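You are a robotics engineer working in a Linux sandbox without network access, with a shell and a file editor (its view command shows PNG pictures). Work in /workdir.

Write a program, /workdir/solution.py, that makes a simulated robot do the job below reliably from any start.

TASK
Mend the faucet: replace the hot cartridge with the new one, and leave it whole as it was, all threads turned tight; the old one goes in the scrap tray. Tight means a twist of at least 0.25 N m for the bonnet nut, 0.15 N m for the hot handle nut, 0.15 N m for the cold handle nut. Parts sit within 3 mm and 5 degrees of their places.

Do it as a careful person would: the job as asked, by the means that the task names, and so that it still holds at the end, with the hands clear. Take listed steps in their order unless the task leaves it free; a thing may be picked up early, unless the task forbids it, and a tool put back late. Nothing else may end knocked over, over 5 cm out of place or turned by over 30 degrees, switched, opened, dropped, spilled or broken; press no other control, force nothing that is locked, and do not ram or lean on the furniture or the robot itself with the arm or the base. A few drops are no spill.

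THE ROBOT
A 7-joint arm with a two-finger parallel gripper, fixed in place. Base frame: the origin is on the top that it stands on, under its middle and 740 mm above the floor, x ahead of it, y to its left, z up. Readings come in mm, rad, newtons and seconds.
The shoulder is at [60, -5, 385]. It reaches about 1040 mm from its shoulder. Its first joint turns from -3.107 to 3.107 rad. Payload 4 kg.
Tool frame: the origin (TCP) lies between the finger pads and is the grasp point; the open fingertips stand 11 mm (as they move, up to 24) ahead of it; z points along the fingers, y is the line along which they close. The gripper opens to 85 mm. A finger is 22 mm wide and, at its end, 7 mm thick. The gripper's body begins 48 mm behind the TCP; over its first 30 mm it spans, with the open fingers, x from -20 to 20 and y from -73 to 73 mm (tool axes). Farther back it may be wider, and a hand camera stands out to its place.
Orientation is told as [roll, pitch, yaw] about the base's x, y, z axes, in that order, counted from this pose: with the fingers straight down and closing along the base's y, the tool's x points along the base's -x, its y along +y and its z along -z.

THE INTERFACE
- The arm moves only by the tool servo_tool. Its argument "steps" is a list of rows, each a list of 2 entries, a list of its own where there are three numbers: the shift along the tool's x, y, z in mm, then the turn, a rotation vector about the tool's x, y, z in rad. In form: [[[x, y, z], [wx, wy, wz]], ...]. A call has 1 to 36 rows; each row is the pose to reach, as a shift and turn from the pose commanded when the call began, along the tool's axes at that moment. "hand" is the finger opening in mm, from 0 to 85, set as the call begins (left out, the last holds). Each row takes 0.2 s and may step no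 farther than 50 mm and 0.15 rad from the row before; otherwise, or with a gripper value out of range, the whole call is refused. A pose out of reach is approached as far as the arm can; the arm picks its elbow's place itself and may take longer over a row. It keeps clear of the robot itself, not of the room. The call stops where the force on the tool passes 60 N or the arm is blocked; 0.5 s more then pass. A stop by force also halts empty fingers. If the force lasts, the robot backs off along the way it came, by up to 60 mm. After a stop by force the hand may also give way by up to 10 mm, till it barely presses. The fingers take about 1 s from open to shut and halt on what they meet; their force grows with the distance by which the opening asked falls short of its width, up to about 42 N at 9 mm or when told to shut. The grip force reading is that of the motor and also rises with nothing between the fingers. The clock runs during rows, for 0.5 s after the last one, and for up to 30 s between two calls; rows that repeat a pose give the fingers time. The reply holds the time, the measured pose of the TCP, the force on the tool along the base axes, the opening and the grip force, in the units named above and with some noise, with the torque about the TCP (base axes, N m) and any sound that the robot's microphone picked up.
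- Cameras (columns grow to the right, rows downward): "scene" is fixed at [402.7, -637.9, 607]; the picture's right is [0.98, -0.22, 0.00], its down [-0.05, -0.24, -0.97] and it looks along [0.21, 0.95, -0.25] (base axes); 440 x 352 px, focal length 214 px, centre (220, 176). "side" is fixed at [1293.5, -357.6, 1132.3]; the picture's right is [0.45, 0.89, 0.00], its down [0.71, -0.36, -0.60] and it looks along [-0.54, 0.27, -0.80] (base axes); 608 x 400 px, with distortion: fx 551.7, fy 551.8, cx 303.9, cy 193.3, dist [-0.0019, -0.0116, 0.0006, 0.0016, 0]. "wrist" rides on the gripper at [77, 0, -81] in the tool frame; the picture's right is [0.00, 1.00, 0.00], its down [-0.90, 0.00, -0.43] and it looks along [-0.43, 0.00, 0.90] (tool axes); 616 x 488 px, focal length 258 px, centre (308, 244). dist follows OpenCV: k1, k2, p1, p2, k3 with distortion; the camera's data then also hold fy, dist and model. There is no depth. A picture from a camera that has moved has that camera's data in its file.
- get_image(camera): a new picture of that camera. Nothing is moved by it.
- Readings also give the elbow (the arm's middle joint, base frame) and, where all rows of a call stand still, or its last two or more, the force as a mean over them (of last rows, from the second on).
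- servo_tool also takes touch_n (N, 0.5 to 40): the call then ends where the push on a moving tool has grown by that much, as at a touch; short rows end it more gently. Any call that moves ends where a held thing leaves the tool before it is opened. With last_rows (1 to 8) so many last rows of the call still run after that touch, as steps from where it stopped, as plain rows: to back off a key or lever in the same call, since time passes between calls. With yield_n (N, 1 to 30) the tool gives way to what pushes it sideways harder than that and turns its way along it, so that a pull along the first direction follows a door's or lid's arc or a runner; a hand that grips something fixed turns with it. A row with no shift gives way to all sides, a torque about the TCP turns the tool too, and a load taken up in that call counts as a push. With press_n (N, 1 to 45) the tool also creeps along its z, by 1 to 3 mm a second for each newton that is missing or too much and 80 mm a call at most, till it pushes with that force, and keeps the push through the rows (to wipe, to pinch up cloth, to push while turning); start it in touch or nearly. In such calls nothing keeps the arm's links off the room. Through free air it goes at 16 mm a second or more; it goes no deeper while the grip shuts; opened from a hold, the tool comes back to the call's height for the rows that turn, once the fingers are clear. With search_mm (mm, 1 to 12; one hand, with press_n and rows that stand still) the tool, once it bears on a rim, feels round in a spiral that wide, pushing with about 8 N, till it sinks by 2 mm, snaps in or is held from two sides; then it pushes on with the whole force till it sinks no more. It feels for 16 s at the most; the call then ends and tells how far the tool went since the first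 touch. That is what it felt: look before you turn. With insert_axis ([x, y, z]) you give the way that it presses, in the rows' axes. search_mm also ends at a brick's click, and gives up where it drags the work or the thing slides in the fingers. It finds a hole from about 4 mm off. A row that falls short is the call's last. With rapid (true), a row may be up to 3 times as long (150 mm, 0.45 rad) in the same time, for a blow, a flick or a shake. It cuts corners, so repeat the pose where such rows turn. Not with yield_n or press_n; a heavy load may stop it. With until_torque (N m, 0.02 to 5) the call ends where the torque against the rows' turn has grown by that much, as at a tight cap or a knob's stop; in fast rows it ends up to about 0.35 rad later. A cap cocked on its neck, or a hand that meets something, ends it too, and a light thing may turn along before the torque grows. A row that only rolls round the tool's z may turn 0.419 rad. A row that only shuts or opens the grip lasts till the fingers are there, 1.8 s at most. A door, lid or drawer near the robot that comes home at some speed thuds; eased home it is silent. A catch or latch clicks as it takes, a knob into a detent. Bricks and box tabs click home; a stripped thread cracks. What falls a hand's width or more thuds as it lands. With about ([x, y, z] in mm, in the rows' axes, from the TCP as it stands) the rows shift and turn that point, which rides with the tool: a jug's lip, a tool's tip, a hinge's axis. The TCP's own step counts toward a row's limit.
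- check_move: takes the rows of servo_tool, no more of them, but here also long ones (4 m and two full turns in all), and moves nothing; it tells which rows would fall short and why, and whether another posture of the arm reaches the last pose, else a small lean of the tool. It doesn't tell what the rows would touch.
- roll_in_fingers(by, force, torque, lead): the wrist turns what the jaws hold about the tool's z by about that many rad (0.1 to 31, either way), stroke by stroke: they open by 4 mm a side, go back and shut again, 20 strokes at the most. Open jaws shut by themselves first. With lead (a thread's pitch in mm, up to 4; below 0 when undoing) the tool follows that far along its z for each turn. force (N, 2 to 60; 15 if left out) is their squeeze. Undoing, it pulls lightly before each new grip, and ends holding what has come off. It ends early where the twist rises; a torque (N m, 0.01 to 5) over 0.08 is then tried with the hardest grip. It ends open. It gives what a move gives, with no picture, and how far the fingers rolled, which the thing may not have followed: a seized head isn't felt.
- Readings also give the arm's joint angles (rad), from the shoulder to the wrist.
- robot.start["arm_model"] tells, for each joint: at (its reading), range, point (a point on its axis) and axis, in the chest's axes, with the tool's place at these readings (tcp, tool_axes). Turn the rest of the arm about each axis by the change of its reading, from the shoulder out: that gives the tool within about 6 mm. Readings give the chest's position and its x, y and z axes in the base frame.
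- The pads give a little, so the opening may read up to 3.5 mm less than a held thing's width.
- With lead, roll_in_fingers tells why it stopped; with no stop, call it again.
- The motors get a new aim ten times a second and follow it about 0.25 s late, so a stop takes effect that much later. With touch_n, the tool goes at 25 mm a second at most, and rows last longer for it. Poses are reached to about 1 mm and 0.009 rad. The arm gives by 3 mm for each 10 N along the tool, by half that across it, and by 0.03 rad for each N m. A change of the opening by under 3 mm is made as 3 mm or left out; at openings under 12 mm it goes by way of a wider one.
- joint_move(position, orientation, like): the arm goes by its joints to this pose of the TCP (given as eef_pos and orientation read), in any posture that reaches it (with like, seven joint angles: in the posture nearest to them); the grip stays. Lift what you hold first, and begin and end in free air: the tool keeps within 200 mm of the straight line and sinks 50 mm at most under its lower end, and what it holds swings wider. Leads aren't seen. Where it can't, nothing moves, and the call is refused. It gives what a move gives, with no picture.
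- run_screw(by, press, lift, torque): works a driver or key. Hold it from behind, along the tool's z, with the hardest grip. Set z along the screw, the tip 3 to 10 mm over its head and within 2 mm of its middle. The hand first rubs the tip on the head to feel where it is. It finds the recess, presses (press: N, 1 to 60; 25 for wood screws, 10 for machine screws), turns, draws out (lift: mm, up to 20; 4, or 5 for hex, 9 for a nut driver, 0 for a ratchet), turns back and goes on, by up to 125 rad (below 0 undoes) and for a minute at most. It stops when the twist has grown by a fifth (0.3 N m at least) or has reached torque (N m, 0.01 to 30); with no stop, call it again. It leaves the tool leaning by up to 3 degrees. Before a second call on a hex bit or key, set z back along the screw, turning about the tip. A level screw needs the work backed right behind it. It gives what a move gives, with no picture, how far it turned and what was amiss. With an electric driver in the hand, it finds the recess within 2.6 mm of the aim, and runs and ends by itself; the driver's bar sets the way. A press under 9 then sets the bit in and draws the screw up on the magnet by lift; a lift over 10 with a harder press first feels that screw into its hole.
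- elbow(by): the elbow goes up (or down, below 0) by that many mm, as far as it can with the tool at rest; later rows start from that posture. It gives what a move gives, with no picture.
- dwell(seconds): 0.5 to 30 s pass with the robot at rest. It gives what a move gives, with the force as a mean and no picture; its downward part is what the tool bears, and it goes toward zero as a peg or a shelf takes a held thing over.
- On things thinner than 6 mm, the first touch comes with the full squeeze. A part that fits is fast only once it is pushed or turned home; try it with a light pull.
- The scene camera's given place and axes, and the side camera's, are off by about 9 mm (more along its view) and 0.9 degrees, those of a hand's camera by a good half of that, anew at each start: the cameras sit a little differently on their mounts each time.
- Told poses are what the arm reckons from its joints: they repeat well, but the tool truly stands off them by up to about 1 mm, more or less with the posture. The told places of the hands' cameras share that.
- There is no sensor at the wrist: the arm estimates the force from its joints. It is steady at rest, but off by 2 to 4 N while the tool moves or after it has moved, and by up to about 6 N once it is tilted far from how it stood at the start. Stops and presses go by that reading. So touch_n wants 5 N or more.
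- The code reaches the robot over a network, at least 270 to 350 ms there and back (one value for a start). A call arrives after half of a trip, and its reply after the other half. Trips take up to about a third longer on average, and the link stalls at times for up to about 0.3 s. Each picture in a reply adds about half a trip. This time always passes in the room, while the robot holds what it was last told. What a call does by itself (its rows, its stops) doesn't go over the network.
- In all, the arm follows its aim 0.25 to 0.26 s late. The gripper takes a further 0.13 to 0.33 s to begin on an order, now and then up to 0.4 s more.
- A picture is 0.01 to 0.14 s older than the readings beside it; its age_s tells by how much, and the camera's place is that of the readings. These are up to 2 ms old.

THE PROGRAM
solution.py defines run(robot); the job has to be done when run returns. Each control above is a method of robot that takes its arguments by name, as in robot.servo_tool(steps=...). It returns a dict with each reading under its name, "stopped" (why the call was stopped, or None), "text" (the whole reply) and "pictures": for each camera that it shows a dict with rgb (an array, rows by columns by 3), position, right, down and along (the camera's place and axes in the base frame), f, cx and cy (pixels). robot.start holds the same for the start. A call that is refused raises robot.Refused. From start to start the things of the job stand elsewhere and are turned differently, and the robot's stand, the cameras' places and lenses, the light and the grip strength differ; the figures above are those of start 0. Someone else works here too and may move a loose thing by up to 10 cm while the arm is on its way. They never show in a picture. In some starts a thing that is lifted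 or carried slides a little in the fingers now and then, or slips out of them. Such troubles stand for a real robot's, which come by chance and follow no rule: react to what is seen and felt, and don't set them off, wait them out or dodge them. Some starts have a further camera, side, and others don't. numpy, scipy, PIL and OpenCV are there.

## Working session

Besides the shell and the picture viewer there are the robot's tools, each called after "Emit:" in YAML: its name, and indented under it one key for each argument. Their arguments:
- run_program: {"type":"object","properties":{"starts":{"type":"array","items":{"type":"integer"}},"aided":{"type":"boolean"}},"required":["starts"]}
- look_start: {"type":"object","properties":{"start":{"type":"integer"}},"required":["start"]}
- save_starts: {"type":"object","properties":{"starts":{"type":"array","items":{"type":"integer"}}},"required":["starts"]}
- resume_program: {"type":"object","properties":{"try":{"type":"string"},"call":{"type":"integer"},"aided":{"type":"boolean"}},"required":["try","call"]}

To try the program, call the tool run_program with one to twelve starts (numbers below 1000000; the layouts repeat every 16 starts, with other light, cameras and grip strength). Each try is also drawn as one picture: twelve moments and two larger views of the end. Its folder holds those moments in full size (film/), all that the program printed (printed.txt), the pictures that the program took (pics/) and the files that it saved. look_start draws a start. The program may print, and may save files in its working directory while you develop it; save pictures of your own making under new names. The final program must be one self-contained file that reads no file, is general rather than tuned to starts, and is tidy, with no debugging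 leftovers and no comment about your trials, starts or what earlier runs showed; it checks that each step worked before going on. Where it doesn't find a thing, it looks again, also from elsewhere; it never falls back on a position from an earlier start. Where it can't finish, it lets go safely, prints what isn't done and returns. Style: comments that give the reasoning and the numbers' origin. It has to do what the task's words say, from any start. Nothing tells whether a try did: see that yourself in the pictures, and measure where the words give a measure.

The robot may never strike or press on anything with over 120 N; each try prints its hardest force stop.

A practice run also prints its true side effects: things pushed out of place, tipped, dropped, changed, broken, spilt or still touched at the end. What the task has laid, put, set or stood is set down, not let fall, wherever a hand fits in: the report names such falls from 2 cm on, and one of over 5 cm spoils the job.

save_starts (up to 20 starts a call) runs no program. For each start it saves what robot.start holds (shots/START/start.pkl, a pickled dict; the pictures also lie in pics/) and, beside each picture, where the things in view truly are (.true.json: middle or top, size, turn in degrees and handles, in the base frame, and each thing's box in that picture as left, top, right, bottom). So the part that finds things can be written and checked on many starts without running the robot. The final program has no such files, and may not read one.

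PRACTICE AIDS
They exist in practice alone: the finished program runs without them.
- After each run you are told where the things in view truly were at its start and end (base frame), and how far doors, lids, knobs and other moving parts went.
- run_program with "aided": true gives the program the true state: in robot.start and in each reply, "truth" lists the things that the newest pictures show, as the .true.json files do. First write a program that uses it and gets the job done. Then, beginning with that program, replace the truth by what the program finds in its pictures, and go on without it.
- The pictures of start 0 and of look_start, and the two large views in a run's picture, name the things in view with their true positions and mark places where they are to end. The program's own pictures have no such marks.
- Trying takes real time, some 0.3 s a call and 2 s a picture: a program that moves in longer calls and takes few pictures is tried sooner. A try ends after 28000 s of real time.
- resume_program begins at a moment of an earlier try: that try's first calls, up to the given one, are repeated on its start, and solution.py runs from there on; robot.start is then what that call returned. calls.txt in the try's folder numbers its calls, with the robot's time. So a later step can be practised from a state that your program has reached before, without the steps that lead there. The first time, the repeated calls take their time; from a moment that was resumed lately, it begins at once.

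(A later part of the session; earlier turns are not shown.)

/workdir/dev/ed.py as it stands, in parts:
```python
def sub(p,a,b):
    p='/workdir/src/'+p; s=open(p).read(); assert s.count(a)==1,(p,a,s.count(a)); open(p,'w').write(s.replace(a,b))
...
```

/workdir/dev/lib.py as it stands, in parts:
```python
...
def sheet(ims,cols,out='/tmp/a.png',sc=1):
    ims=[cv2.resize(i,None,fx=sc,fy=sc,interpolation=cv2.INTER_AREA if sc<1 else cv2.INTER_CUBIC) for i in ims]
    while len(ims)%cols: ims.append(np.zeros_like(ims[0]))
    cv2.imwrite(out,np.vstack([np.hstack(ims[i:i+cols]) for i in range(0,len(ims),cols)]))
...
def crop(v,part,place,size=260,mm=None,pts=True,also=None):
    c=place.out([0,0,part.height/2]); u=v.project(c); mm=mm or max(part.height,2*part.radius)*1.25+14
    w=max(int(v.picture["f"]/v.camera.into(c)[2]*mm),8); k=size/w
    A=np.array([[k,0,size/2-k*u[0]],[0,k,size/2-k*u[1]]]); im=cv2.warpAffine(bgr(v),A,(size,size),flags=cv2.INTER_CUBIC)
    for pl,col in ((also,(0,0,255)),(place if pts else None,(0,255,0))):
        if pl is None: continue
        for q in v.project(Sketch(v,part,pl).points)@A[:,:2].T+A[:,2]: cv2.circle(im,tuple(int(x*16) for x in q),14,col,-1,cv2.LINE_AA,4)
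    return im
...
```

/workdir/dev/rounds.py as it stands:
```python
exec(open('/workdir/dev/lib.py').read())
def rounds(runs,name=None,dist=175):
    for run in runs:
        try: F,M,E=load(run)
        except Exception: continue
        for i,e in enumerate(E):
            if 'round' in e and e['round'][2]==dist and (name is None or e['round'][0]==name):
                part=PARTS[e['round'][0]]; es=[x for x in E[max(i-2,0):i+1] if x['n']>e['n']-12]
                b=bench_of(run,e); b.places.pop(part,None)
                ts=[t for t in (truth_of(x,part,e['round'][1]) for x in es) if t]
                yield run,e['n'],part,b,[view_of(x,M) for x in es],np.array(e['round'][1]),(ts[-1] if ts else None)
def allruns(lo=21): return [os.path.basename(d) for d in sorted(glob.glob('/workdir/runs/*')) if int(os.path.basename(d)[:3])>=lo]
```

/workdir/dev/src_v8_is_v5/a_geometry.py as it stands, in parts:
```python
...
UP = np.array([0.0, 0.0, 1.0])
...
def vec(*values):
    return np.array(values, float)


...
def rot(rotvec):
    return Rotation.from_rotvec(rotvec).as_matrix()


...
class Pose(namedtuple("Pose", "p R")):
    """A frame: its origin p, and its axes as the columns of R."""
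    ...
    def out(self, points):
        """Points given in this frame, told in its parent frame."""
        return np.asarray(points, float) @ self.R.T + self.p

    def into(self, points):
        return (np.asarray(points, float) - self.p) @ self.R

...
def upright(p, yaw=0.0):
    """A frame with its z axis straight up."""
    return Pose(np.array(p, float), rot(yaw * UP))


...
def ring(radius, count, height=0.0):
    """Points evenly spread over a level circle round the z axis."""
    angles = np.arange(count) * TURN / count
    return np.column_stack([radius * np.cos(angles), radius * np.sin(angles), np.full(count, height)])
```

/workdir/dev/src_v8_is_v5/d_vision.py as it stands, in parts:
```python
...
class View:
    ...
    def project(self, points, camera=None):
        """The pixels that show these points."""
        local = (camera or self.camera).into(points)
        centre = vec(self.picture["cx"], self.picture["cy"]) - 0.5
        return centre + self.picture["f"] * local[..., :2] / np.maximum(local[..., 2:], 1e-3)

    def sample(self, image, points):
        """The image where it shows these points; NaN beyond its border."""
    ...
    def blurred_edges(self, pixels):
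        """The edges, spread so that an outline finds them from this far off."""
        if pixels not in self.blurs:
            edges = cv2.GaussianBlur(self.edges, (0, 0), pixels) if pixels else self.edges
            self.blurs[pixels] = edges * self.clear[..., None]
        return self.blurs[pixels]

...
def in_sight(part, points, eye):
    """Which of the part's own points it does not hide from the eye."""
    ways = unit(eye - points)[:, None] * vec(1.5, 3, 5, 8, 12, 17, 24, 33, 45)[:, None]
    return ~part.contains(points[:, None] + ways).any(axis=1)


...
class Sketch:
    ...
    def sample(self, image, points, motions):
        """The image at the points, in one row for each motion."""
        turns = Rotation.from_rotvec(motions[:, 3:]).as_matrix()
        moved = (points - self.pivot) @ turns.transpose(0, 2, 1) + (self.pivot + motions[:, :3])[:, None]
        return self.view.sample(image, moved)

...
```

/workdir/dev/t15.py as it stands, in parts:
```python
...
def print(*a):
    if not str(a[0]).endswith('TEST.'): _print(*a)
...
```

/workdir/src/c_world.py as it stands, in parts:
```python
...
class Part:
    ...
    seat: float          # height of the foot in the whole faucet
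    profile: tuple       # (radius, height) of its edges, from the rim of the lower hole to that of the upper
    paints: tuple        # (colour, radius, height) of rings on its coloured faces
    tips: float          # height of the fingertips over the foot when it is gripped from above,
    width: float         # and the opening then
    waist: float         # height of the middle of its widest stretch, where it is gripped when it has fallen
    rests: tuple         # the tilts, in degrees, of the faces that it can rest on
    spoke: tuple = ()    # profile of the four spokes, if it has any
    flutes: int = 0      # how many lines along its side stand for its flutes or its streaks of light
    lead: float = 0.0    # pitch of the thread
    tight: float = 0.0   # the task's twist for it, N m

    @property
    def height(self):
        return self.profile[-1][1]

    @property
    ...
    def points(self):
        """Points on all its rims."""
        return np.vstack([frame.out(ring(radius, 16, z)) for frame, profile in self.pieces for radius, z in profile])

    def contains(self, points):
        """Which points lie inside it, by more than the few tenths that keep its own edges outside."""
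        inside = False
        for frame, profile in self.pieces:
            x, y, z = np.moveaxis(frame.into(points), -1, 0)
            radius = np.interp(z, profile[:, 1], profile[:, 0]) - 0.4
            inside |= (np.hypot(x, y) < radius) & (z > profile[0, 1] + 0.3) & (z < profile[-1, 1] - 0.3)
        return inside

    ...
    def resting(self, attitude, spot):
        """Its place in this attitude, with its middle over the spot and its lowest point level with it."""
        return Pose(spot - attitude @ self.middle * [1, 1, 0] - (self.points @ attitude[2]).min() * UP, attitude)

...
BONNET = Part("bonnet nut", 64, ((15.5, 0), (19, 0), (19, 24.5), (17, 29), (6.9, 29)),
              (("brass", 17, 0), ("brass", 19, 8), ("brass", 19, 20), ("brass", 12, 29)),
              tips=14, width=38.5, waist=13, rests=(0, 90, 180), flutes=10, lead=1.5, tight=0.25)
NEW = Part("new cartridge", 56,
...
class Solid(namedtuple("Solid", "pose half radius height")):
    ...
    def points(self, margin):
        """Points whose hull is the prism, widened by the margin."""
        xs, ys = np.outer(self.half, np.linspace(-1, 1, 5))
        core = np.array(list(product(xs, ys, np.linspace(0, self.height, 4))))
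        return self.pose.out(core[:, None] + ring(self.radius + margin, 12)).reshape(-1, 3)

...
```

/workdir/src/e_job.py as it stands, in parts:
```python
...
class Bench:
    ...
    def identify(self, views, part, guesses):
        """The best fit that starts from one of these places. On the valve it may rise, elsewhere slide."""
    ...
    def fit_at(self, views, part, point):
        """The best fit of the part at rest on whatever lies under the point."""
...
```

View /tmp/a.png

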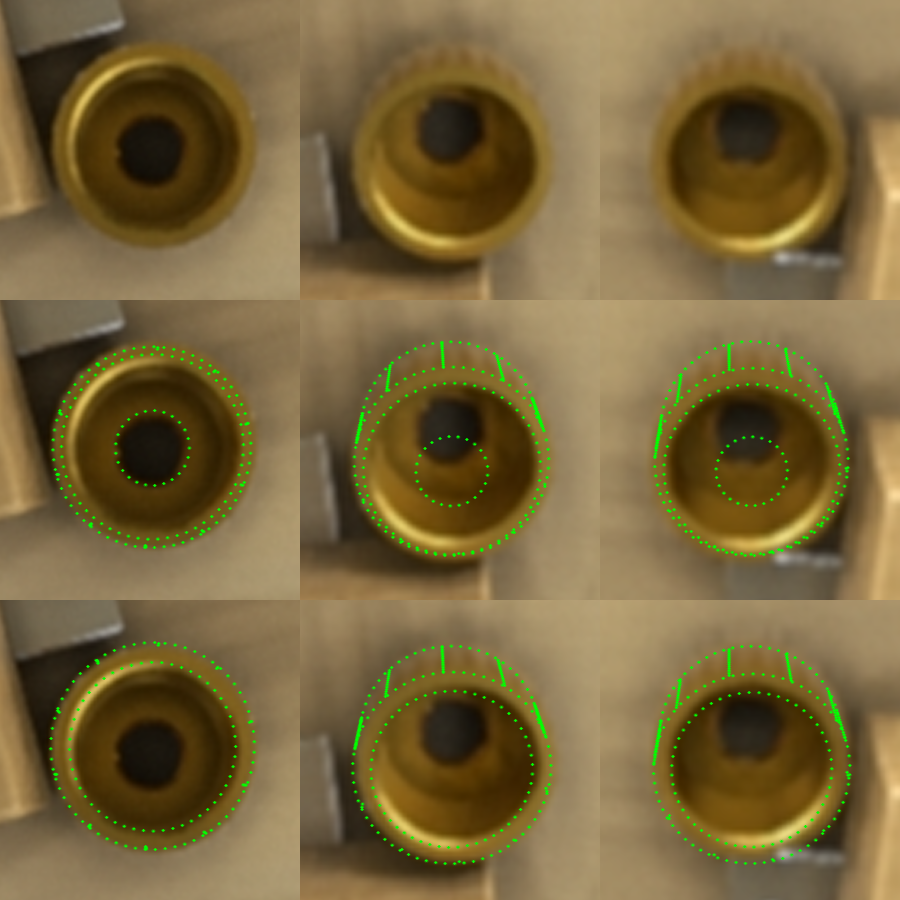

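```bash
cd /workdir && cat > /tmp/q.py <<'E'
exec(open('/workdir/dev/rounds.py').read())
import pickle
S=[]
for name in ('bonnet nut','trim bell','handle nut'):
  for run,n,part,b,views,pt,t in rounds(allruns(),name):
    if not t or np.linalg.norm(np.array(t['centre'])-pt)>25 or 10<t['tilt']<170 or t['centre'][2]>75: continue
    res=[]
    z=t['centre'][2]-part.height/2
    for R in (np.eye(3),rot([np.pi,0,0])):
        f=b.identify(views,part,[part.resting(R,vec(*t['centre'][:2],z))]); res.append(f)
    print(run,n,name,t['tilt'],len(views),[(round(f.score),round(f.agreement,2)) for f in res])
    if part is BONNET and t['tilt']>170:
        pl=res[1].place
        best=[]
        for r,h in product(np.arange(5.5,8.1,0.25),np.arange(14,30,0.5)):
            s=0
            for v in views:
                P=pl.out(ring(r,36,h)); T=pl.out(ring(r,36,h)+np.cross(UP,ring(1,36)))
                d=v.project(T)-v.project(P); a=2*np.arctan2(d[:,1],d[:,0]); N=-np.column_stack([np.cos(a),np.sin(a)])
                s+=np.nanmean((v.sample(v.blurred_edges(0),P)*N).sum(1))
            best.append((s,r,h))
        print('   ',np.round(sorted(best)[-3:],2).tolist())
E
python3 /tmp/q.py
```

```text
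025_start11 224 bonnet nut 0 3 [(516, np.float64(0.58)), (269, np.float64(0.41))]
028_start20 276 bonnet nut 0 3 [(568, np.float64(0.59)), (263, np.float64(0.37))]
029_start12 233 bonnet nut 180 3 [(248, np.float64(0.43)), (330, np.float64(0.63))]
    [[1.68, 6.75, 26.5], [1.69, 6.75, 28.0], [1.69, 6.75, 27.0]]
029_start12 239 bonnet nut 180 3 [(244, np.float64(0.42)), (326, np.float64(0.61))]
    [[1.68, 7.0, 26.5], [1.68, 7.0, 27.5], [1.68, 7.0, 27.0]]
029_start12 261 bonnet nut 180 3 [(425, np.float64(0.49)), (496, np.float64(0.61))]
    [[2.36, 7.0, 28.0], [2.37, 7.0, 29.0], [2.37, 7.0, 28.5]]
029_start12 267 bonnet nut 180 3 [(403, np.float64(0.47)), (495, np.float64(0.61))]
    [[2.35, 7.0, 29.5], [2.36, 7.0, 28.5], [2.36, 7.0, 29.0]]
030_start56 226 bonnet nut 0 3 [(562, np.float64(0.59)), (284, np.float64(0.4))]
031_start0 299 bonnet nut 180 3 [(382, np.float64(0.45)), (447, np.float64(0.57))]
    [[2.34, 6.75, 29.5], [2.35, 7.0, 29.0], [2.36, 7.0, 29.5]]
031_start0 310 bonnet nut 180 3 [(416, np.float64(0.48)), (511, np.float64(0.63))]
    [[2.18, 6.75, 29.0], [2.19, 6.75, 28.0], [2.19, 6.75, 28.5]]
031_start0 321 bonnet nut 180 3 [(414, np.float64(0.48)), (478, np.float64(0.6))]
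    [[2.28, 6.75, 29.5], [2.29, 7.0, 29.0], [2.3, 7.0, 29.5]]
031_start0 327 bonnet nut 180 3 [(370, np.float64(0.44)), (441, np.float64(0.56))]
    [[2.32, 7.0, 29.0], [2.32, 7.0, 29.5], [2.32, 6.75, 29.5]]
035_start4 415 bonnet nut 0 3 [(530, np.float64(0.57)), (224, np.float64(0.34))]
037_start107 256 bonnet nut 0 3 [(586, np.float64(0.61)), (317, np.float64(0.42))]
058_start5007 278 bonnet nut 0 3 [(563, np.float64(0.52)), (540, np.float64(0.51))]
063_start200 414 bonnet nut 0 3 [(610, np.float64(0.63)), (258, np.float64(0.37))]
063_start202 409 bonnet nut 0 3 [(658, np.float64(0.67)), (383, np.float64(0.47))]
063_start205 227 bonnet nut 0 3 [(578, np.float64(0.6)), (253, np.float64(0.37))]
063_start205 508 bonnet nut 0 3 [(545, np.float64(0.58)), (256, np.float64(0.37))]
063_start207 283 bonnet nut 180 3 [(464, np.float64(0.54)), (430, np.float64(0.56))]
    [[2.07, 7.0, 29.0], [2.07, 6.75, 29.5], [2.08, 7.0, 29.5]]
030_start51 310 trim bell 0 3 [(542, np.float64(0.49)), (2, np.float64(0.17))]
056_start5006 86 trim bell 0 3 [(559, np.float64(0.5)), (-37, np.float64(0.14))]
058_start5001 272 trim bell 0 3 [(550, np.float64(0.47)), (93, np.float64(0.23))]
058_start5001 312 trim bell 0 3 [(315, np.float64(0.48)), (120, np.float64(0.31))]
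058_start5004 200 trim bell 0 3 [(466, np.float64(0.43)), (40, np.float64(0.15))]
058_start5004 236 trim bell 0 3 [(283, np.float64(0.45)), (43, np.float64(0.24))]
058_start5007 180 trim bell 0 3 [(564, np.float64(0.48)), (-142, np.float64(0.01))]
058_start5007 201 trim bell 0 3 [(532, np.float64(0.48)), (5, np.float64(0.16))]
061_start6022 72 trim bell 0 3 [(550, np.float64(0.49)), (-14, np.float64(0.15))]
063_start200 140 trim bell 0 3 [(601, np.float64(0.52)), (61, np.float64(0.19))]
063_start205 167 trim bell 0 3 [(520, np.float64(0.47)), (-27, np.float64(0.14))]
063_start205 606 trim bell 0 3 [(531, np.float64(0.48)), (-13, np.float64(0.15))]
063_start207 144 trim bell 0 3 [(533, np.float64(0.48)), (33, np.float64(0.18))]
021_start6 82 handle nut 0 3 [(362, np.float64(0.5)), (80, np.float64(0.32))]
021_start7 85 handle nut 0 3 [(225, np.float64(0.47)), (62, np.float64(0.29))]
029_start12 191 handle nut 0 3 [(338, np.float64(0.49)), (104, np.float64(0.33))]
030_start49 109 handle nut 0 3 [(337, np.float64(0.47)), (90, np.float64(0.32))]
031_start0 185 handle nut 180 3 [(9, np.float64(0.23)), (186, np.float64(0.42))]
031_start0 196 handle nut 180 3 [(9, np.float64(0.23)), (185, np.float64(0.42))]
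031_start0 214 handle nut 180 3 [(14, np.float64(0.23)), (179, np.float64(0.41))]
031_start0 257 handle nut 0 3 [(326, np.float64(0.45)), (72, np.float64(0.29))]
035_start4 162 handle nut 0 3 [(349, np.float64(0.49)), (80, np.float64(0.31))]
035_start4 582 handle nut 180 3 [(29, np.float64(0.25)), (158, np.float64(0.38))]
035_start4 592 handle nut 180 3 [(24, np.float64(0.25)), (153, np.float64(0.37))]
055_start5006 381 handle nut 0 3 [(338, np.float64(0.47)), (92, np.float64(0.34))]
057_start5001 231 handle nut 0 3 [(315, np.float64(0.4)), (99, np.float64(0.27))]
057_start5001 264 handle nut 0 3 [(315, np.float64(0.44)), (104, np.float64(0.36))]
057_start5004 164 handle nut 0 3 [(299, np.float64(0.39)), (61, np.float64(0.23))]
057_start5004 185 handle nut 0 3 [(310, np.float64(0.43)), (82, np.float64(0.32))]
057_start5008 153 handle nut 0 3 [(302, np.float64(0.38)), (69, np.float64(0.23))]
057_start5008 177 handle nut 0 3 [(300, np.float64(0.38)), (86, np.float64(0.25))]
057_start5008 201 handle nut 0 3 [(315, np.float64(0.4)), (78, np.float64(0.25))]
057_start5008 222 handle nut 0 3 [(329, np.float64(0.45)), (88, np.float64(0.32))]
063_start201 107 handle nut 180 3 [(30, np.float64(0.26)), (136, np.float64(0.35))]
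063_start203 504 handle nut 0 3 [(331, np.float64(0.46)), (107, np.float64(0.36))]
063_start204 90 handle nut 0 3 [(386, np.float64(0.53)), (102, np.float64(0.36))]
063_start205 88 handle nut 0 3 [(248, np.float64(0.52)), (100, np.float64(0.42))]
063_start205 708 handle nut 0 3 [(318, np.float64(0.43)), (86, np.float64(0.28))]
063_start207 89 handle nut 0 3 [(309, np.float64(0.44)), (103, np.float64(0.33))]
```

```bash
cd /workdir && python3 - <<'E'
exec(open('dev/ed.py').read())
sub('src/c_world.py','''    flutes: int = 0 ''','''    hollow: float = 0.0  # depth of the lower hole, if the upper one can be seen through it
    flutes: int = 0 ''')
sub('src/c_world.py','''            radius = np.interp(z, profile[:, 1], profile[:, 0]) - 0.4
            inside |= (np.hypot(x, y) < radius) & (z > profile[0, 1] + 0.3) & (z < profile[-1, 1] - 0.3)
''','''            outer, radius = np.interp(z, profile[:, 1], profile[:, 0]) - 0.4, np.hypot(x, y)
            inner = np.where(z < self.hollow, profile[0, 0], profile[-1, 0] + 0.4) if self.hollow else -1
            inside |= (inner < radius) & (radius < outer) & (z > profile[0, 1] + 0.3) & (z < profile[-1, 1] - 0.3)
''')
sub('src/c_world.py','rests=(0, 90, 180), flutes=10, lead=1.5','rests=(0, 90, 180), hollow=28, flutes=10, lead=1.5')
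E
cat dev/ed.py; cat > /tmp/q.py <<'E'
exec(open('/workdir/dev/rounds.py').read())
ims=[]
for name in ('bonnet nut',):
  for run,n,part,b,views,pt,t in rounds(allruns(),name):
    if not t or np.linalg.norm(np.array(t['centre'])-pt)>25 or t['centre'][2]>75: continue
    f=b.fit_at(views,part,pt); 
    if 10<t['tilt']<170:
        print(run,n,t['tilt'],f.place and round(np.degrees(f.place.tilt)),round(f.score),round(f.agreement,2), f.place and np.round(f.place.axis,2), t.get('axis')); continue
    res=[]
    z=t['centre'][2]-part.height/2
    for R in (np.eye(3),rot([np.pi,0,0])):
        f=b.identify(views,part,[part.resting(R,vec(*t['centre'][:2],z))]); res.append(f)
    print(run,n,name,t['tilt'],len(views),[(round(f.score),round(float(f.agreement),2)) for f in res])
    if run=='058_start5007':
        ims+=[crop(v,part,res[0].place,300,pts=False) for v in views]
        for f in res: ims+=[crop(v,part,f.place,300) for v in views]
sheet(ims,3)
E
python3 /tmp/q.py
```

```text
def sub(p,a,b):
    p='/workdir/src/'+p; s=open(p).read(); assert s.count(a)==1,(p,a,s.count(a)); open(p,'w').write(s.replace(a,b))
def between(p,a,b,new):
    p='/workdir/src/'+p; s=open(p).read(); assert s.count(a)==1,(a,s.count(a)); i=s.index(a); j=s.index(b,i); open(p,'w').write(s[:i]+new+s[j:])
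025_start11 224 bonnet nut 0 3 [(516, 0.58), (269, 0.41)]
028_start20 276 bonnet nut 0 3 [(568, 0.59), (263, 0.37)]
029_start12 233 bonnet nut 180 3 [(248, 0.43), (330, 0.63)]
029_start12 239 bonnet nut 180 3 [(244, 0.42), (326, 0.61)]
029_start12 261 bonnet nut 180 3 [(425, 0.49), (496, 0.61)]
029_start12 267 bonnet nut 180 3 [(403, 0.47), (495, 0.61)]
030_start56 226 bonnet nut 0 3 [(562, 0.59), (284, 0.4)]
031_start0 299 bonnet nut 180 3 [(382, 0.45), (447, 0.57)]
031_start0 310 bonnet nut 180 3 [(416, 0.48), (511, 0.63)]
031_start0 321 bonnet nut 180 3 [(414, 0.48), (478, 0.6)]
031_start0 327 bonnet nut 180 3 [(370, 0.44), (441, 0.56)]
035_start4 366 90 90 352 0.44 [ 0.86 -0.51  0.  ] None
035_start4 376 90 90 357 0.45 [ 0.87 -0.5   0.  ] None
035_start4 415 bonnet nut 0 3 [(530, 0.57), (224, 0.34)]
037_start107 256 bonnet nut 0 3 [(586, 0.61), (317, 0.42)]
058_start5007 278 bonnet nut 0 3 [(563, 0.52), (540, 0.51)]
063_start200 414 bonnet nut 0 3 [(610, 0.63), (258, 0.37)]
063_start201 236 90 90 488 0.52 [-1. -0.  0.] None
063_start201 469 90 90 320 0.51 [-1.   -0.01  0.  ] None
063_start201 501 90 90 488 0.52 [-1.   -0.01  0.  ] None
063_start201 534 90 90 493 0.52 [-1.   -0.01  0.  ] None
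063_start201 566 90 90 486 0.51 [-1.   -0.02  0.  ] None
063_start201 599 90 90 486 0.52 [-1.   -0.01  0.  ] None
063_start201 632 90 90 494 0.52 [-1.   -0.01  0.  ] None
063_start201 665 90 90 492 0.52 [-1.   -0.01  0.  ] None
063_start201 698 90 90 487 0.52 [-1.    0.01  0.  ] None
063_start201 731 90 90 485 0.51 [-1.   -0.01  0.  ] None
063_start201 763 90 90 483 0.51 [-1.   -0.01  0.  ] None
063_start201 820 90 90 486 0.52 [-1.   -0.01  0.  ] None
063_start201 852 90 90 493 0.52 [-1.   -0.01  0.  ] None
063_start201 884 90 90 480 0.51 [-1.   -0.01  0.  ] None
063_start201 916 90 90 485 0.52 [-1. -0.  0.] None
063_start201 948 90 90 481 0.51 [-1.  0.  0.] None
063_start201 980 90 90 487 0.52 [-1.   -0.01  0.  ] None
063_start201 1012 90 90 483 0.51 [-1.   -0.01  0.  ] None
063_start201 1044 90 90 484 0.51 [-1.   -0.02  0.  ] None
063_start201 1077 90 90 483 0.51 [-1.   -0.02  0.  ] None
063_start201 1109 90 90 486 0.52 [-1. -0.  0.] None
063_start201 1166 90 90 476 0.51 [-1.   -0.02  0.  ] None
063_start201 1199 90 90 487 0.52 [-1.   -0.01  0.  ] None
063_start201 1233 90 90 487 0.51 [-1. -0.  0.] None
063_start201 1266 90 90 481 0.52 [-1.   -0.01  0.  ] None
063_start201 1299 90 90 473 0.5 [-1.   -0.01  0.  ] None
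063_start201 1332 90 90 489 0.52 [-1.   -0.01  0.  ] None
063_start201 1364 90 90 489 0.52 [-1.   -0.02  0.  ] None
063_start201 1397 90 90 490 0.51 [-1.   -0.02  0.  ] None
063_start201 1430 90 90 489 0.52 [-1.   -0.01  0.  ] None
063_start201 1463 90 90 488 0.51 [-1.   -0.01  0.  ] None
063_start201 1521 90 90 478 0.51 [-1.   -0.01  0.  ] None
063_start201 1553 90 90 475 0.51 [-1.   -0.01  0.  ] None
063_start201 1585 90 90 476 0.51 [-1.   -0.01  0.  ] None
063_start201 1618 90 90 474 0.51 [-1. -0.  0.] None
063_start201 1651 90 90 487 0.52 [-1.   -0.01  0.  ] None
063_start201 1684 90 90 476 0.51 [-1.   -0.01  0.  ] None
063_start201 1718 90 90 479 0.51 [-1.   -0.01  0.  ] None
063_start201 1750 90 90 492 0.52 [-1.   -0.01  0.  ] None
063_start201 1782 90 90 481 0.51 [-1.   -0.01  0.  ] None
063_start201 1813 90 90 478 0.51 [-1.   -0.01  0.  ] None
063_start201 1869 90 90 481 0.52 [-1. -0.  0.] None
063_start201 1902 90 90 493 0.52 [-1.   -0.01  0.  ] None
063_start201 1935 90 90 476 0.51 [-1.   -0.01  0.  ] None
063_start201 1969 90 90 479 0.52 [-1.   -0.01  0.  ] None
063_start201 2002 90 90 480 0.51 [-1.   -0.01  0.  ] None
063_start201 2035 90 90 481 0.52 [-1.   -0.01  0.  ] None
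063_start201 2075 90 90 329 0.52 [-1.   -0.01  0.  ] None
063_start201 2108 90 90 482 0.51 [-1.   -0.01  0.  ] None
063_start201 2141 90 90 484 0.51 [-1.   -0.01  0.  ] None
063_start201 2174 90 90 485 0.52 [-1. -0.  0.] None
063_start201 2231 90 90 479 0.51 [-1.   -0.01  0.  ] None
063_start201 2264 90 90 490 0.52 [-1.   -0.01  0.  ] None
063_start201 2297 90 90 486 0.51 [-1.   -0.01  0.  ] None
063_start201 2329 90 90 482 0.51 [-1.   -0.01  0.  ] None
063_start201 2362 90 90 485 0.52 [-1. -0.  0.] None
063_start201 2395 90 90 485 0.51 [-1.   -0.01  0.  ] None
063_start201 2428 90 90 497 0.52 [-1.   -0.01  0.  ] None
063_start201 2461 90 90 482 0.51 [-1.   -0.01  0.  ] None
063_start201 2494 90 90 488 0.52 [-1.   -0.02  0.  ] None
063_start201 2528 90 90 495 0.52 [-1.   -0.01  0.  ] None
063_start201 2585 90 90 475 0.51 [-1.   -0.01  0.  ] None
063_start201 2617 90 90 472 0.5 [-1.   -0.01  0.  ] None
063_start201 2649 90 90 471 0.51 [-1. -0.  0.] None
063_start201 2681 90 90 484 0.52 [-1. -0.  0.] None
063_start201 2714 90 90 483 0.52 [-1.   -0.01  0.  ] None
063_start201 2745 90 90 481 0.52 [-1. -0.  0.] None
063_start201 2777 90 90 479 0.51 [-1. -0.  0.] None
063_start201 2809 90 90 481 0.51 [-1.   -0.01  0.  ] None
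063_start201 2841 90 90 501 0.53 [-1.   -0.01  0.  ] None
063_start201 2873 90 90 483 0.52 [-1.   -0.02  0.  ] None
063_start201 2929 90 90 475 0.51 [-1.   -0.01  0.  ] None
063_start201 2963 90 90 487 0.52 [-1.   -0.01  0.  ] None
063_start201 2996 90 90 484 0.52 [-1.   -0.01  0.  ] None
063_start201 3029 90 90 496 0.52 [-1.   -0.01  0.  ] None
063_start201 3062 90 90 480 0.51 [-1.   -0.01  0.  ] None
063_start201 3095 90 90 487 0.52 [-1.  0.  0.] None
063_start201 3128 90 90 491 0.52 [-1.   -0.02  0.  ] None
063_start201 3161 90 90 482 0.51 [-1.   -0.01  0.  ] None
063_start201 3194 90 90 492 0.52 [-1.   -0.01  0.  ] None
063_start201 3227 90 90 495 0.53 [-1.   -0.01  0.  ] None
063_start201 3284 90 90 485 0.52 [-1.   -0.01  0.  ] None
063_start201 3317 90 90 483 0.52 [-1.   -0.02  0.  ] None
063_start201 3350 90 90 478 0.51 [-1.   -0.01  0.  ] None
063_start201 3383 90 90 495 0.52 [-1.   -0.01  0.  ] None
063_start201 3416 90 90 479 0.51 [-1.   -0.02  0.  ] None
063_start201 3449 90 90 489 0.52 [-1. -0.  0.] None
063_start201 3481 90 90 495 0.52 [-1.   -0.01  0.  ] None
063_start201 3514 90 90 495 0.52 [-1.   -0.01  0.  ] None
063_start201 3548 90 90 475 0.51 [-1.  0.  0.] None
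063_start201 3581 90 90 491 0.52 [-1.   -0.01  0.  ] None
063_start201 3639 90 90 487 0.51 [-1. -0.  0.] None
063_start201 3672 90 90 488 0.52 [-1.   -0.02  0.  ] None
063_start201 3705 90 90 493 0.52 [-1.   -0.01  0.  ] None
063_start201 3737 90 90 480 0.51 [-1.   -0.02  0.  ] None
063_start201 3769 90 90 487 0.52 [-1.  0.  0.] None
063_start201 3801 90 90 495 0.52 [-1.   -0.01  0.  ] None
063_start201 3833 90 90 474 0.51 [-1.   -0.01  0.  ] None
063_start201 3865 90 90 489 0.52 [-1. -0.  0.] None
063_start201 3897 90 90 497 0.52 [-1.   -0.02  0.  ] None
063_start201 3929 90 90 490 0.52 [-1.   -0.01  0.  ] None
063_start201 3986 90 90 487 0.52 [-1.   -0.02  0.  ] None
063_start201 4018 90 90 480 0.51 [-1.   -0.01  0.  ] None
063_start201 4050 90 90 488 0.52 [-1.   -0.01  0.  ] None
063_start201 4082 90 90 480 0.51 [-1.   -0.01  0.  ] None
063_start201 4122 90 90 322 0.51 [-1.   -0.02  0.  ] None
063_start201 4155 90 90 476 0.51 [-1.   -0.02  0.  ] None
063_start201 4188 90 90 485 0.52 [-1.  0.  0.] None
063_start201 4221 90 90 481 0.51 [-1. -0.  0.] None
063_start201 4254 90 90 483 0.51 [-1.   -0.01  0.  ] None
063_start201 4286 90 90 486 0.51 [-1.   -0.02  0.  ] None
063_start201 4343 90 90 481 0.51 [-1.  0.  0.] None
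063_start201 4376 90 90 478 0.51 [-1. -0.  0.] None
063_start201 4409 90 90 491 0.52 [-1.   -0.01  0.  ] None
063_start201 4442 90 90 487 0.52 [-1.   -0.01  0.  ] None
063_start201 4474 90 90 488 0.51 [-1.   -0.01  0.  ] None
063_start201 4507 90 90 482 0.51 [-1. -0.  0.] None
063_start201 4540 90 90 485 0.52 [-1.   -0.01  0.  ] None
063_start201 4573 90 90 490 0.52 [-1.   -0.01  0.  ] None
063_start201 4606 90 90 490 0.52 [-1.   -0.01  0.  ] None
063_start201 4640 90 90 487 0.52 [-1.   -0.01  0.  ] None
063_start202 409 bonnet nut 0 3 [(658, 0.67), (383, 0.47)]
063_start205 227 bonnet nut 0 3 [(578, 0.6), (253, 0.37)]
063_start205 508 bonnet nut 0 3 [(545, 0.58), (256, 0.37)]
063_start207 283 bonnet nut 180 3 [(464, 0.54), (430, 0.56)]Traceback (most recent call last):
  File "<stdin>", line 2, in <module>
  File "<string>", line 2, in sub
FileNotFoundError: [Errno 2] No such file or directory: '/workdir/src/src/c_world.py'
```

View /tmp/a.png

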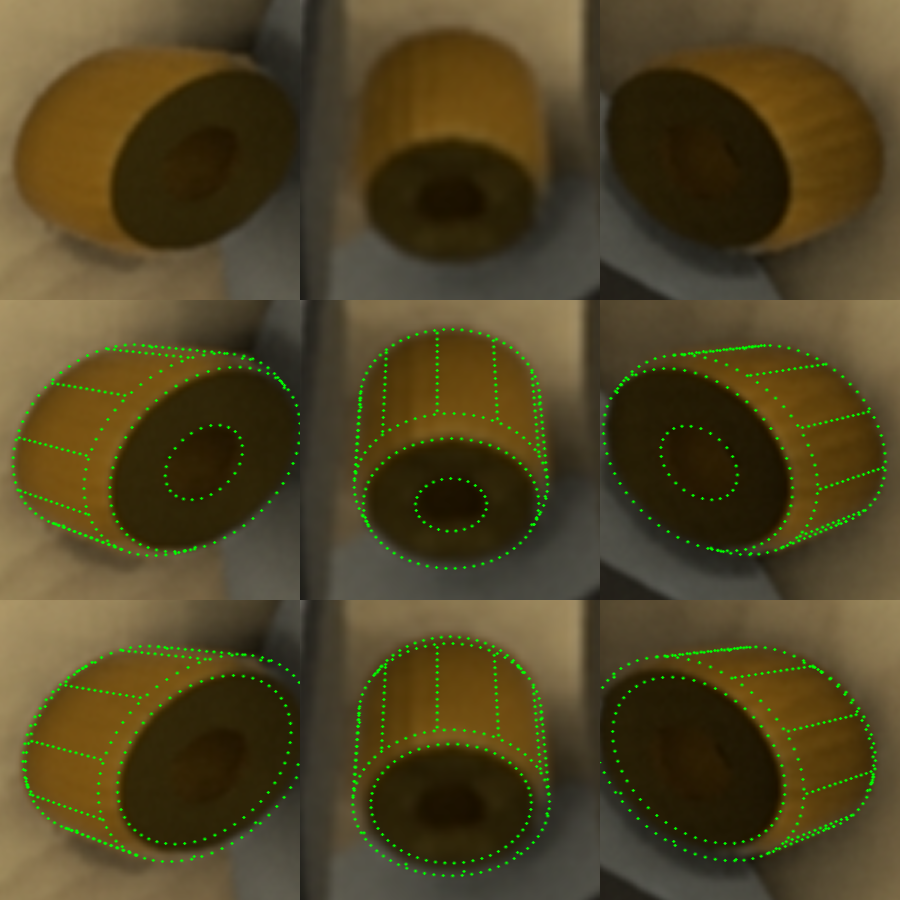

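```bash
cd /workdir && python3 - <<'E'
exec(open('dev/ed.py').read())
sub('c_world.py','''    flutes: int = 0 ''','''    hollow: float = 0.0  # depth of the lower hole, if the upper one can be seen through it
    flutes: int = 0 ''')
sub('c_world.py','''            radius = np.interp(z, profile[:, 1], profile[:, 0]) - 0.4
            inside |= (np.hypot(x, y) < radius) & (z > profile[0, 1] + 0.3) & (z < profile[-1, 1] - 0.3)
''','''            outer, radius = np.interp(z, profile[:, 1], profile[:, 0]) - 0.4, np.hypot(x, y)
            inner = np.where(z < self.hollow, profile[0, 0], profile[-1, 0] + 0.4) if self.hollow else -1
            inside |= (inner < radius) & (radius < outer) & (z > profile[0, 1] + 0.3) & (z < profile[-1, 1] - 0.3)
''')
sub('c_world.py','rests=(0, 90, 180), flutes=10, lead=1.5','rests=(0, 90, 180), hollow=28, flutes=10, lead=1.5')
E
cat > /tmp/q.py <<'E'
exec(open('/workdir/dev/rounds.py').read())
ims=[]
for name in ('bonnet nut',):
  for run,n,part,b,views,pt,t in rounds(allruns(),name):
    if not t or np.linalg.norm(np.array(t['centre'])-pt)>25 or t['centre'][2]>75 or (run=='063_start201' and n>510): continue
    f=b.fit_at(views,part,pt); 
    g=b.identify(views,part,[f.place@Pose(2*part.middle,rot([np.pi,0,0]))])
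    print(run,n,t['tilt'],round(np.degrees(f.place.tilt)),[(round(x.score),round(float(x.agreement),2)) for x in (f,g)])
E
python3 /tmp/q.py
```

```text
025_start11 224 0 0 [(518, 0.52), (292, 0.38)]
028_start20 276 0 0 [(593, 0.56), (245, 0.32)]
029_start12 233 180 180 [(409, 0.64), (264, 0.41)]
029_start12 239 180 180 [(399, 0.63), (258, 0.4)]
029_start12 261 180 180 [(615, 0.64), (463, 0.48)]
029_start12 267 180 180 [(608, 0.63), (437, 0.46)]
030_start56 226 0 0 [(574, 0.55), (272, 0.34)]
031_start0 299 180 180 [(561, 0.6), (394, 0.43)]
031_start0 310 180 180 [(625, 0.65), (442, 0.46)]
031_start0 321 180 180 [(597, 0.63), (428, 0.46)]
031_start0 327 180 180 [(558, 0.6), (377, 0.41)]
035_start4 366 90 90 [(320, 0.41), (285, 0.36)]
035_start4 376 90 90 [(328, 0.41), (291, 0.37)]
035_start4 415 0 0 [(548, 0.54), (215, 0.3)]
037_start107 256 0 0 [(602, 0.57), (308, 0.36)]
058_start5007 278 0 180 [(567, 0.5), (561, 0.5)]
063_start200 414 0 0 [(629, 0.59), (252, 0.32)]
063_start201 236 90 90 [(479, 0.5), (395, 0.43)]
063_start201 469 90 90 [(317, 0.51), (248, 0.41)]
063_start201 501 90 90 [(478, 0.5), (396, 0.43)]
063_start202 409 0 0 [(672, 0.63), (375, 0.42)]
063_start205 227 0 0 [(599, 0.57), (249, 0.33)]
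063_start205 508 0 0 [(563, 0.55), (249, 0.32)]
063_start207 283 180 180 [(536, 0.59), (528, 0.53)]
```

```bash
cd /workdir && python3 - <<'E'
exec(open('dev/ed.py').read())
sub('c_world.py','''    hollow: float = 0.0  # depth of the lower hole, if the upper one can be seen through it
''','''    cup: bool = False    # whether its upper hole shows through the lower one
''')
sub('c_world.py','''            outer, radius = np.interp(z, profile[:, 1], profile[:, 0]) - 0.4, np.hypot(x, y)
            inner = np.where(z < self.hollow, profile[0, 0], profile[-1, 0] + 0.4) if self.hollow else -1
            inside |= (inner < radius) & (radius < outer) & (z > profile[0, 1] + 0.3) & (z < profile[-1, 1] - 0.3)
''','''            radius = np.interp(z, profile[:, 1], profile[:, 0]) - 0.4
            inside |= (np.hypot(x, y) < radius) & (z > profile[0, 1] + 0.3) & (z < profile[-1, 1] - 0.3)
''')
sub('c_world.py','hollow=28, ','cup=True, ')
sub('d_vision.py','''    return ~part.contains(points[:, None] + ways).any(axis=1)
''','''    seen = ~part.contains(points[:, None] + ways).any(axis=1)
    if part.cup and eye[2] < 0:
        exits = points + (eye - points) * points[:, 2:] / (points[:, 2:] - eye[2])
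        seen |= (np.hypot(*points.T[:2]) < part.profile[-1][0] + 0.1) & (np.hypot(*exits.T[:2]) < part.profile[0][0])
    return seen
''')
E
python3 /tmp/q.py
```

```text
025_start11 224 0 0 [(521, 0.59), (264, 0.38)]
028_start20 276 0 0 [(578, 0.6), (228, 0.32)]
029_start12 233 180 180 [(385, 0.64), (246, 0.42)]
029_start12 239 180 180 [(376, 0.63), (245, 0.42)]
029_start12 261 180 180 [(582, 0.64), (432, 0.49)]
029_start12 267 180 180 [(574, 0.63), (407, 0.47)]
030_start56 226 0 0 [(566, 0.59), (254, 0.34)]
031_start0 299 180 180 [(529, 0.6), (380, 0.45)]
031_start0 310 180 180 [(585, 0.65), (420, 0.48)]
031_start0 321 180 180 [(555, 0.62), (402, 0.47)]
031_start0 327 180 180 [(527, 0.6), (367, 0.43)]
035_start4 366 90 90 [(352, 0.44), (302, 0.38)]
035_start4 376 90 90 [(357, 0.45), (309, 0.39)]
035_start4 415 0 0 [(536, 0.57), (201, 0.3)]
037_start107 256 0 0 [(593, 0.61), (288, 0.36)]
058_start5007 278 0 0 [(567, 0.53), (553, 0.51)]
063_start200 414 0 0 [(621, 0.64), (231, 0.32)]
063_start201 236 90 90 [(488, 0.52), (406, 0.44)]
063_start201 469 90 90 [(320, 0.51), (256, 0.43)]
063_start201 501 90 90 [(488, 0.52), (406, 0.44)]
063_start202 409 0 0 [(662, 0.67), (357, 0.42)]
063_start205 227 0 0 [(587, 0.61), (235, 0.33)]
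063_start205 508 0 0 [(548, 0.58), (234, 0.32)]
063_start207 283 180 180 [(498, 0.59), (463, 0.53)]
```

```bash
cd /workdir && cut -c1-200 runs/063_start202/printed.txt; cut -c1-200 runs/063_start204/printed.txt; cat > /tmp/q.py <<'E'
exec(open('/workdir/dev/rounds.py').read())
ims=[]
for run,name,lo in (('063_start202','cross handle',490),('063_start204','old cartridge',215)):
  for dist in (290,175):
    for run,n,part,b,views,pt,t in rounds([run],name,dist):
        if n<lo: continue
        print(run,n,dist,np.round(b.faucet.into(pt)),len(views),t and (np.round(b.faucet.into(t['centre'])),t['tilt']))
        if t and np.linalg.norm((np.array(t['centre'])-pt)[:2])<130 and len(views)==3 and len(ims)<12:
            ims+=[crop(v,part,upright(np.array(t['centre'])-part.middle),300,mm=130,pts=False) for v in views]
sheet(ims,3)
E
python3 /tmp/q.py
```

```text
   157 drop bonnet nut z 119 closed to 4.5
   161 search bonnet nut from [-1, 0, 119] at ([0, 0, 83], 0) calls 12 
   250 search old cartridge from [18, 3, 214] at ([-102, -87, 11], 90) calls 12 
  268 make room old cartridge [-102.0, -87.0, 11.0]
  277 rake old cartridge 90 want 100 gain -4 of 10
  283 EXAMINE NO old cartridge off [-106.0, 91.0, -0.0] t 90 vs 90 0.08 -107
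   283 search old cartridge from None at ([-100, -77, 11], 90) calls 12 
  295 make room old cartridge [-100.0, -77.0, 11.0]
  307 rake old cartridge 90 want 100 gain -30 of 32
  313 EXAMINE NO old cartridge off [-144.0, 79.0, -0.0] t 90 vs 90 0.06 -126
  325 examine old cartridge off [-1.0, 2.0, -0.0] t 90 vs 90 0.41 318
   313 search old cartridge from None at ([-130, -72, 11], 90) calls 12 
  325 make room old cartridge [-130.0, -72.0, 11.0]
  335 rake old cartridge 90 want 100 gain 96 of 96
   397 search bonnet nut from None at ([148, 86, 14], 0) calls 12 
  397 TRACK LOST bonnet nut [-47.49, 0.07, 0.98]
  510 EXAMINE NO cross handle off [3.0, -1.0, 12.0] t 48 vs 0 0.16 5
   492 search cross handle from [80, 177, 163] at None calls 43 [ 56. 257.  19.]
Stopped: search budget. Not done: fitting the cross handle, fitting the handle nut, checking the cold handle nut.
calls 537 cpu 115
   78 search handle nut from [-130, 72, 75] at ([-144, 81, 7], 0) calls 12 
   127 search trim bell from [35, 117, 58] at ([-130, 110, 24], 91) calls 12 
While scrapping the old cartridge: it slipped out of the fingers.
   203 search old cartridge from None at ([86, -37, 64], 90) calls 12 
  221 examine old cartridge off [-0.0, 2.0, -1.0] t 90 vs 90 0.44 173
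  221 make room old cartridge [86.0, -37.0, 64.0]
  231 rake old cartridge 90 want 50 gain 23 of 24
  237 EXAMINE NO old cartridge off [-5.0, -13.0, 52.0] t 90 vs 90 0.21 17
  249 EXAMINE NO old cartridge off [-1.0, -28.0, -1.0] t 90 vs 90 0.20 76
  255 EXAMINE NO old cartridge off [81.0, -59.0, -21.0] t 90 vs 0 0.09 -24
  285 EXAMINE NO old cartridge off [-164.0, -59.0, -1.0] t 90 vs 90 0.12 -73
  298 EXAMINE NO old cartridge [673.0, 277.0, 11.0] t 90 0.36 47
   237 search old cartridge from None at None calls 61 None
Stopped: search budget. Not done: scrapping the old cartridge, fitting the new cartridge, fitting the bonnet nut, fitting the trim bell, fitting the cross handle, fitting the handle nut, checking the 
calls 300 cpu 110
063_start202 498 290 [ 80. 177.   0.] 3 (array([ 56., 257.,  19.]), 48)
063_start202 504 290 [100.  90.   0.] 3 (array([ 56., 257.,  19.]), 48)
063_start202 516 290 [-100.   90.    0.] 3 (array([ 56., 257.,  19.]), 48)
063_start202 523 290 [300. 250.   0.] 3 (array([ 56., 257.,  19.]), 48)
063_start202 529 290 [300.  90.   0.] 3 (array([202.,   1., 121.]), 0)
063_start202 535 290 [100. -98.   0.] 3 (array([202.,   1., 121.]), 0)
063_start202 510 175 [ 54. 255.   7.] 3 (array([ 56., 257.,  19.]), 48)
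063_start204 243 290 [ 61. -80.   0.] 3 (array([ 81., -59.,  63.]), 90)
063_start204 261 290 [ 100. -100.    0.] 3 (array([ 81., -59.,  63.]), 90)
063_start204 267 290 [-100. -100.    0.] 3 (array([ 81., -59.,  63.]), 90)
063_start204 273 290 [100.  90.   0.] 3 (array([ 81., -59.,  63.]), 90)
063_start204 279 290 [-100.   90.    0.] 3 (array([ 81., -59.,  63.]), 90)
063_start204 291 290 [ 300. -100.    0.] 3 (array([ 81., -59.,  63.]), 90)
063_start204 215 175 [ 86. -36.  64.] 3 (array([ 85., -35.,  63.]), 90)
063_start204 221 175 [ 86. -37.  64.] 3 (array([ 85., -35.,  63.]), 90)
063_start204 237 175 [ 61. -80.  64.] 3 (array([ 81., -59.,  63.]), 90)
063_start204 249 175 [ 82. -30.  64.] 3 (array([ 81., -59.,  63.]), 90)
063_start204 255 175 [  6. -12.  92.] 3 (array([ 81., -59.,  63.]), 90)
063_start204 285 175 [251.  18.  92.] 3 (array([ 81., -59.,  63.]), 90)
063_start204 298 175 [232. 250.  11.] 3 None
```

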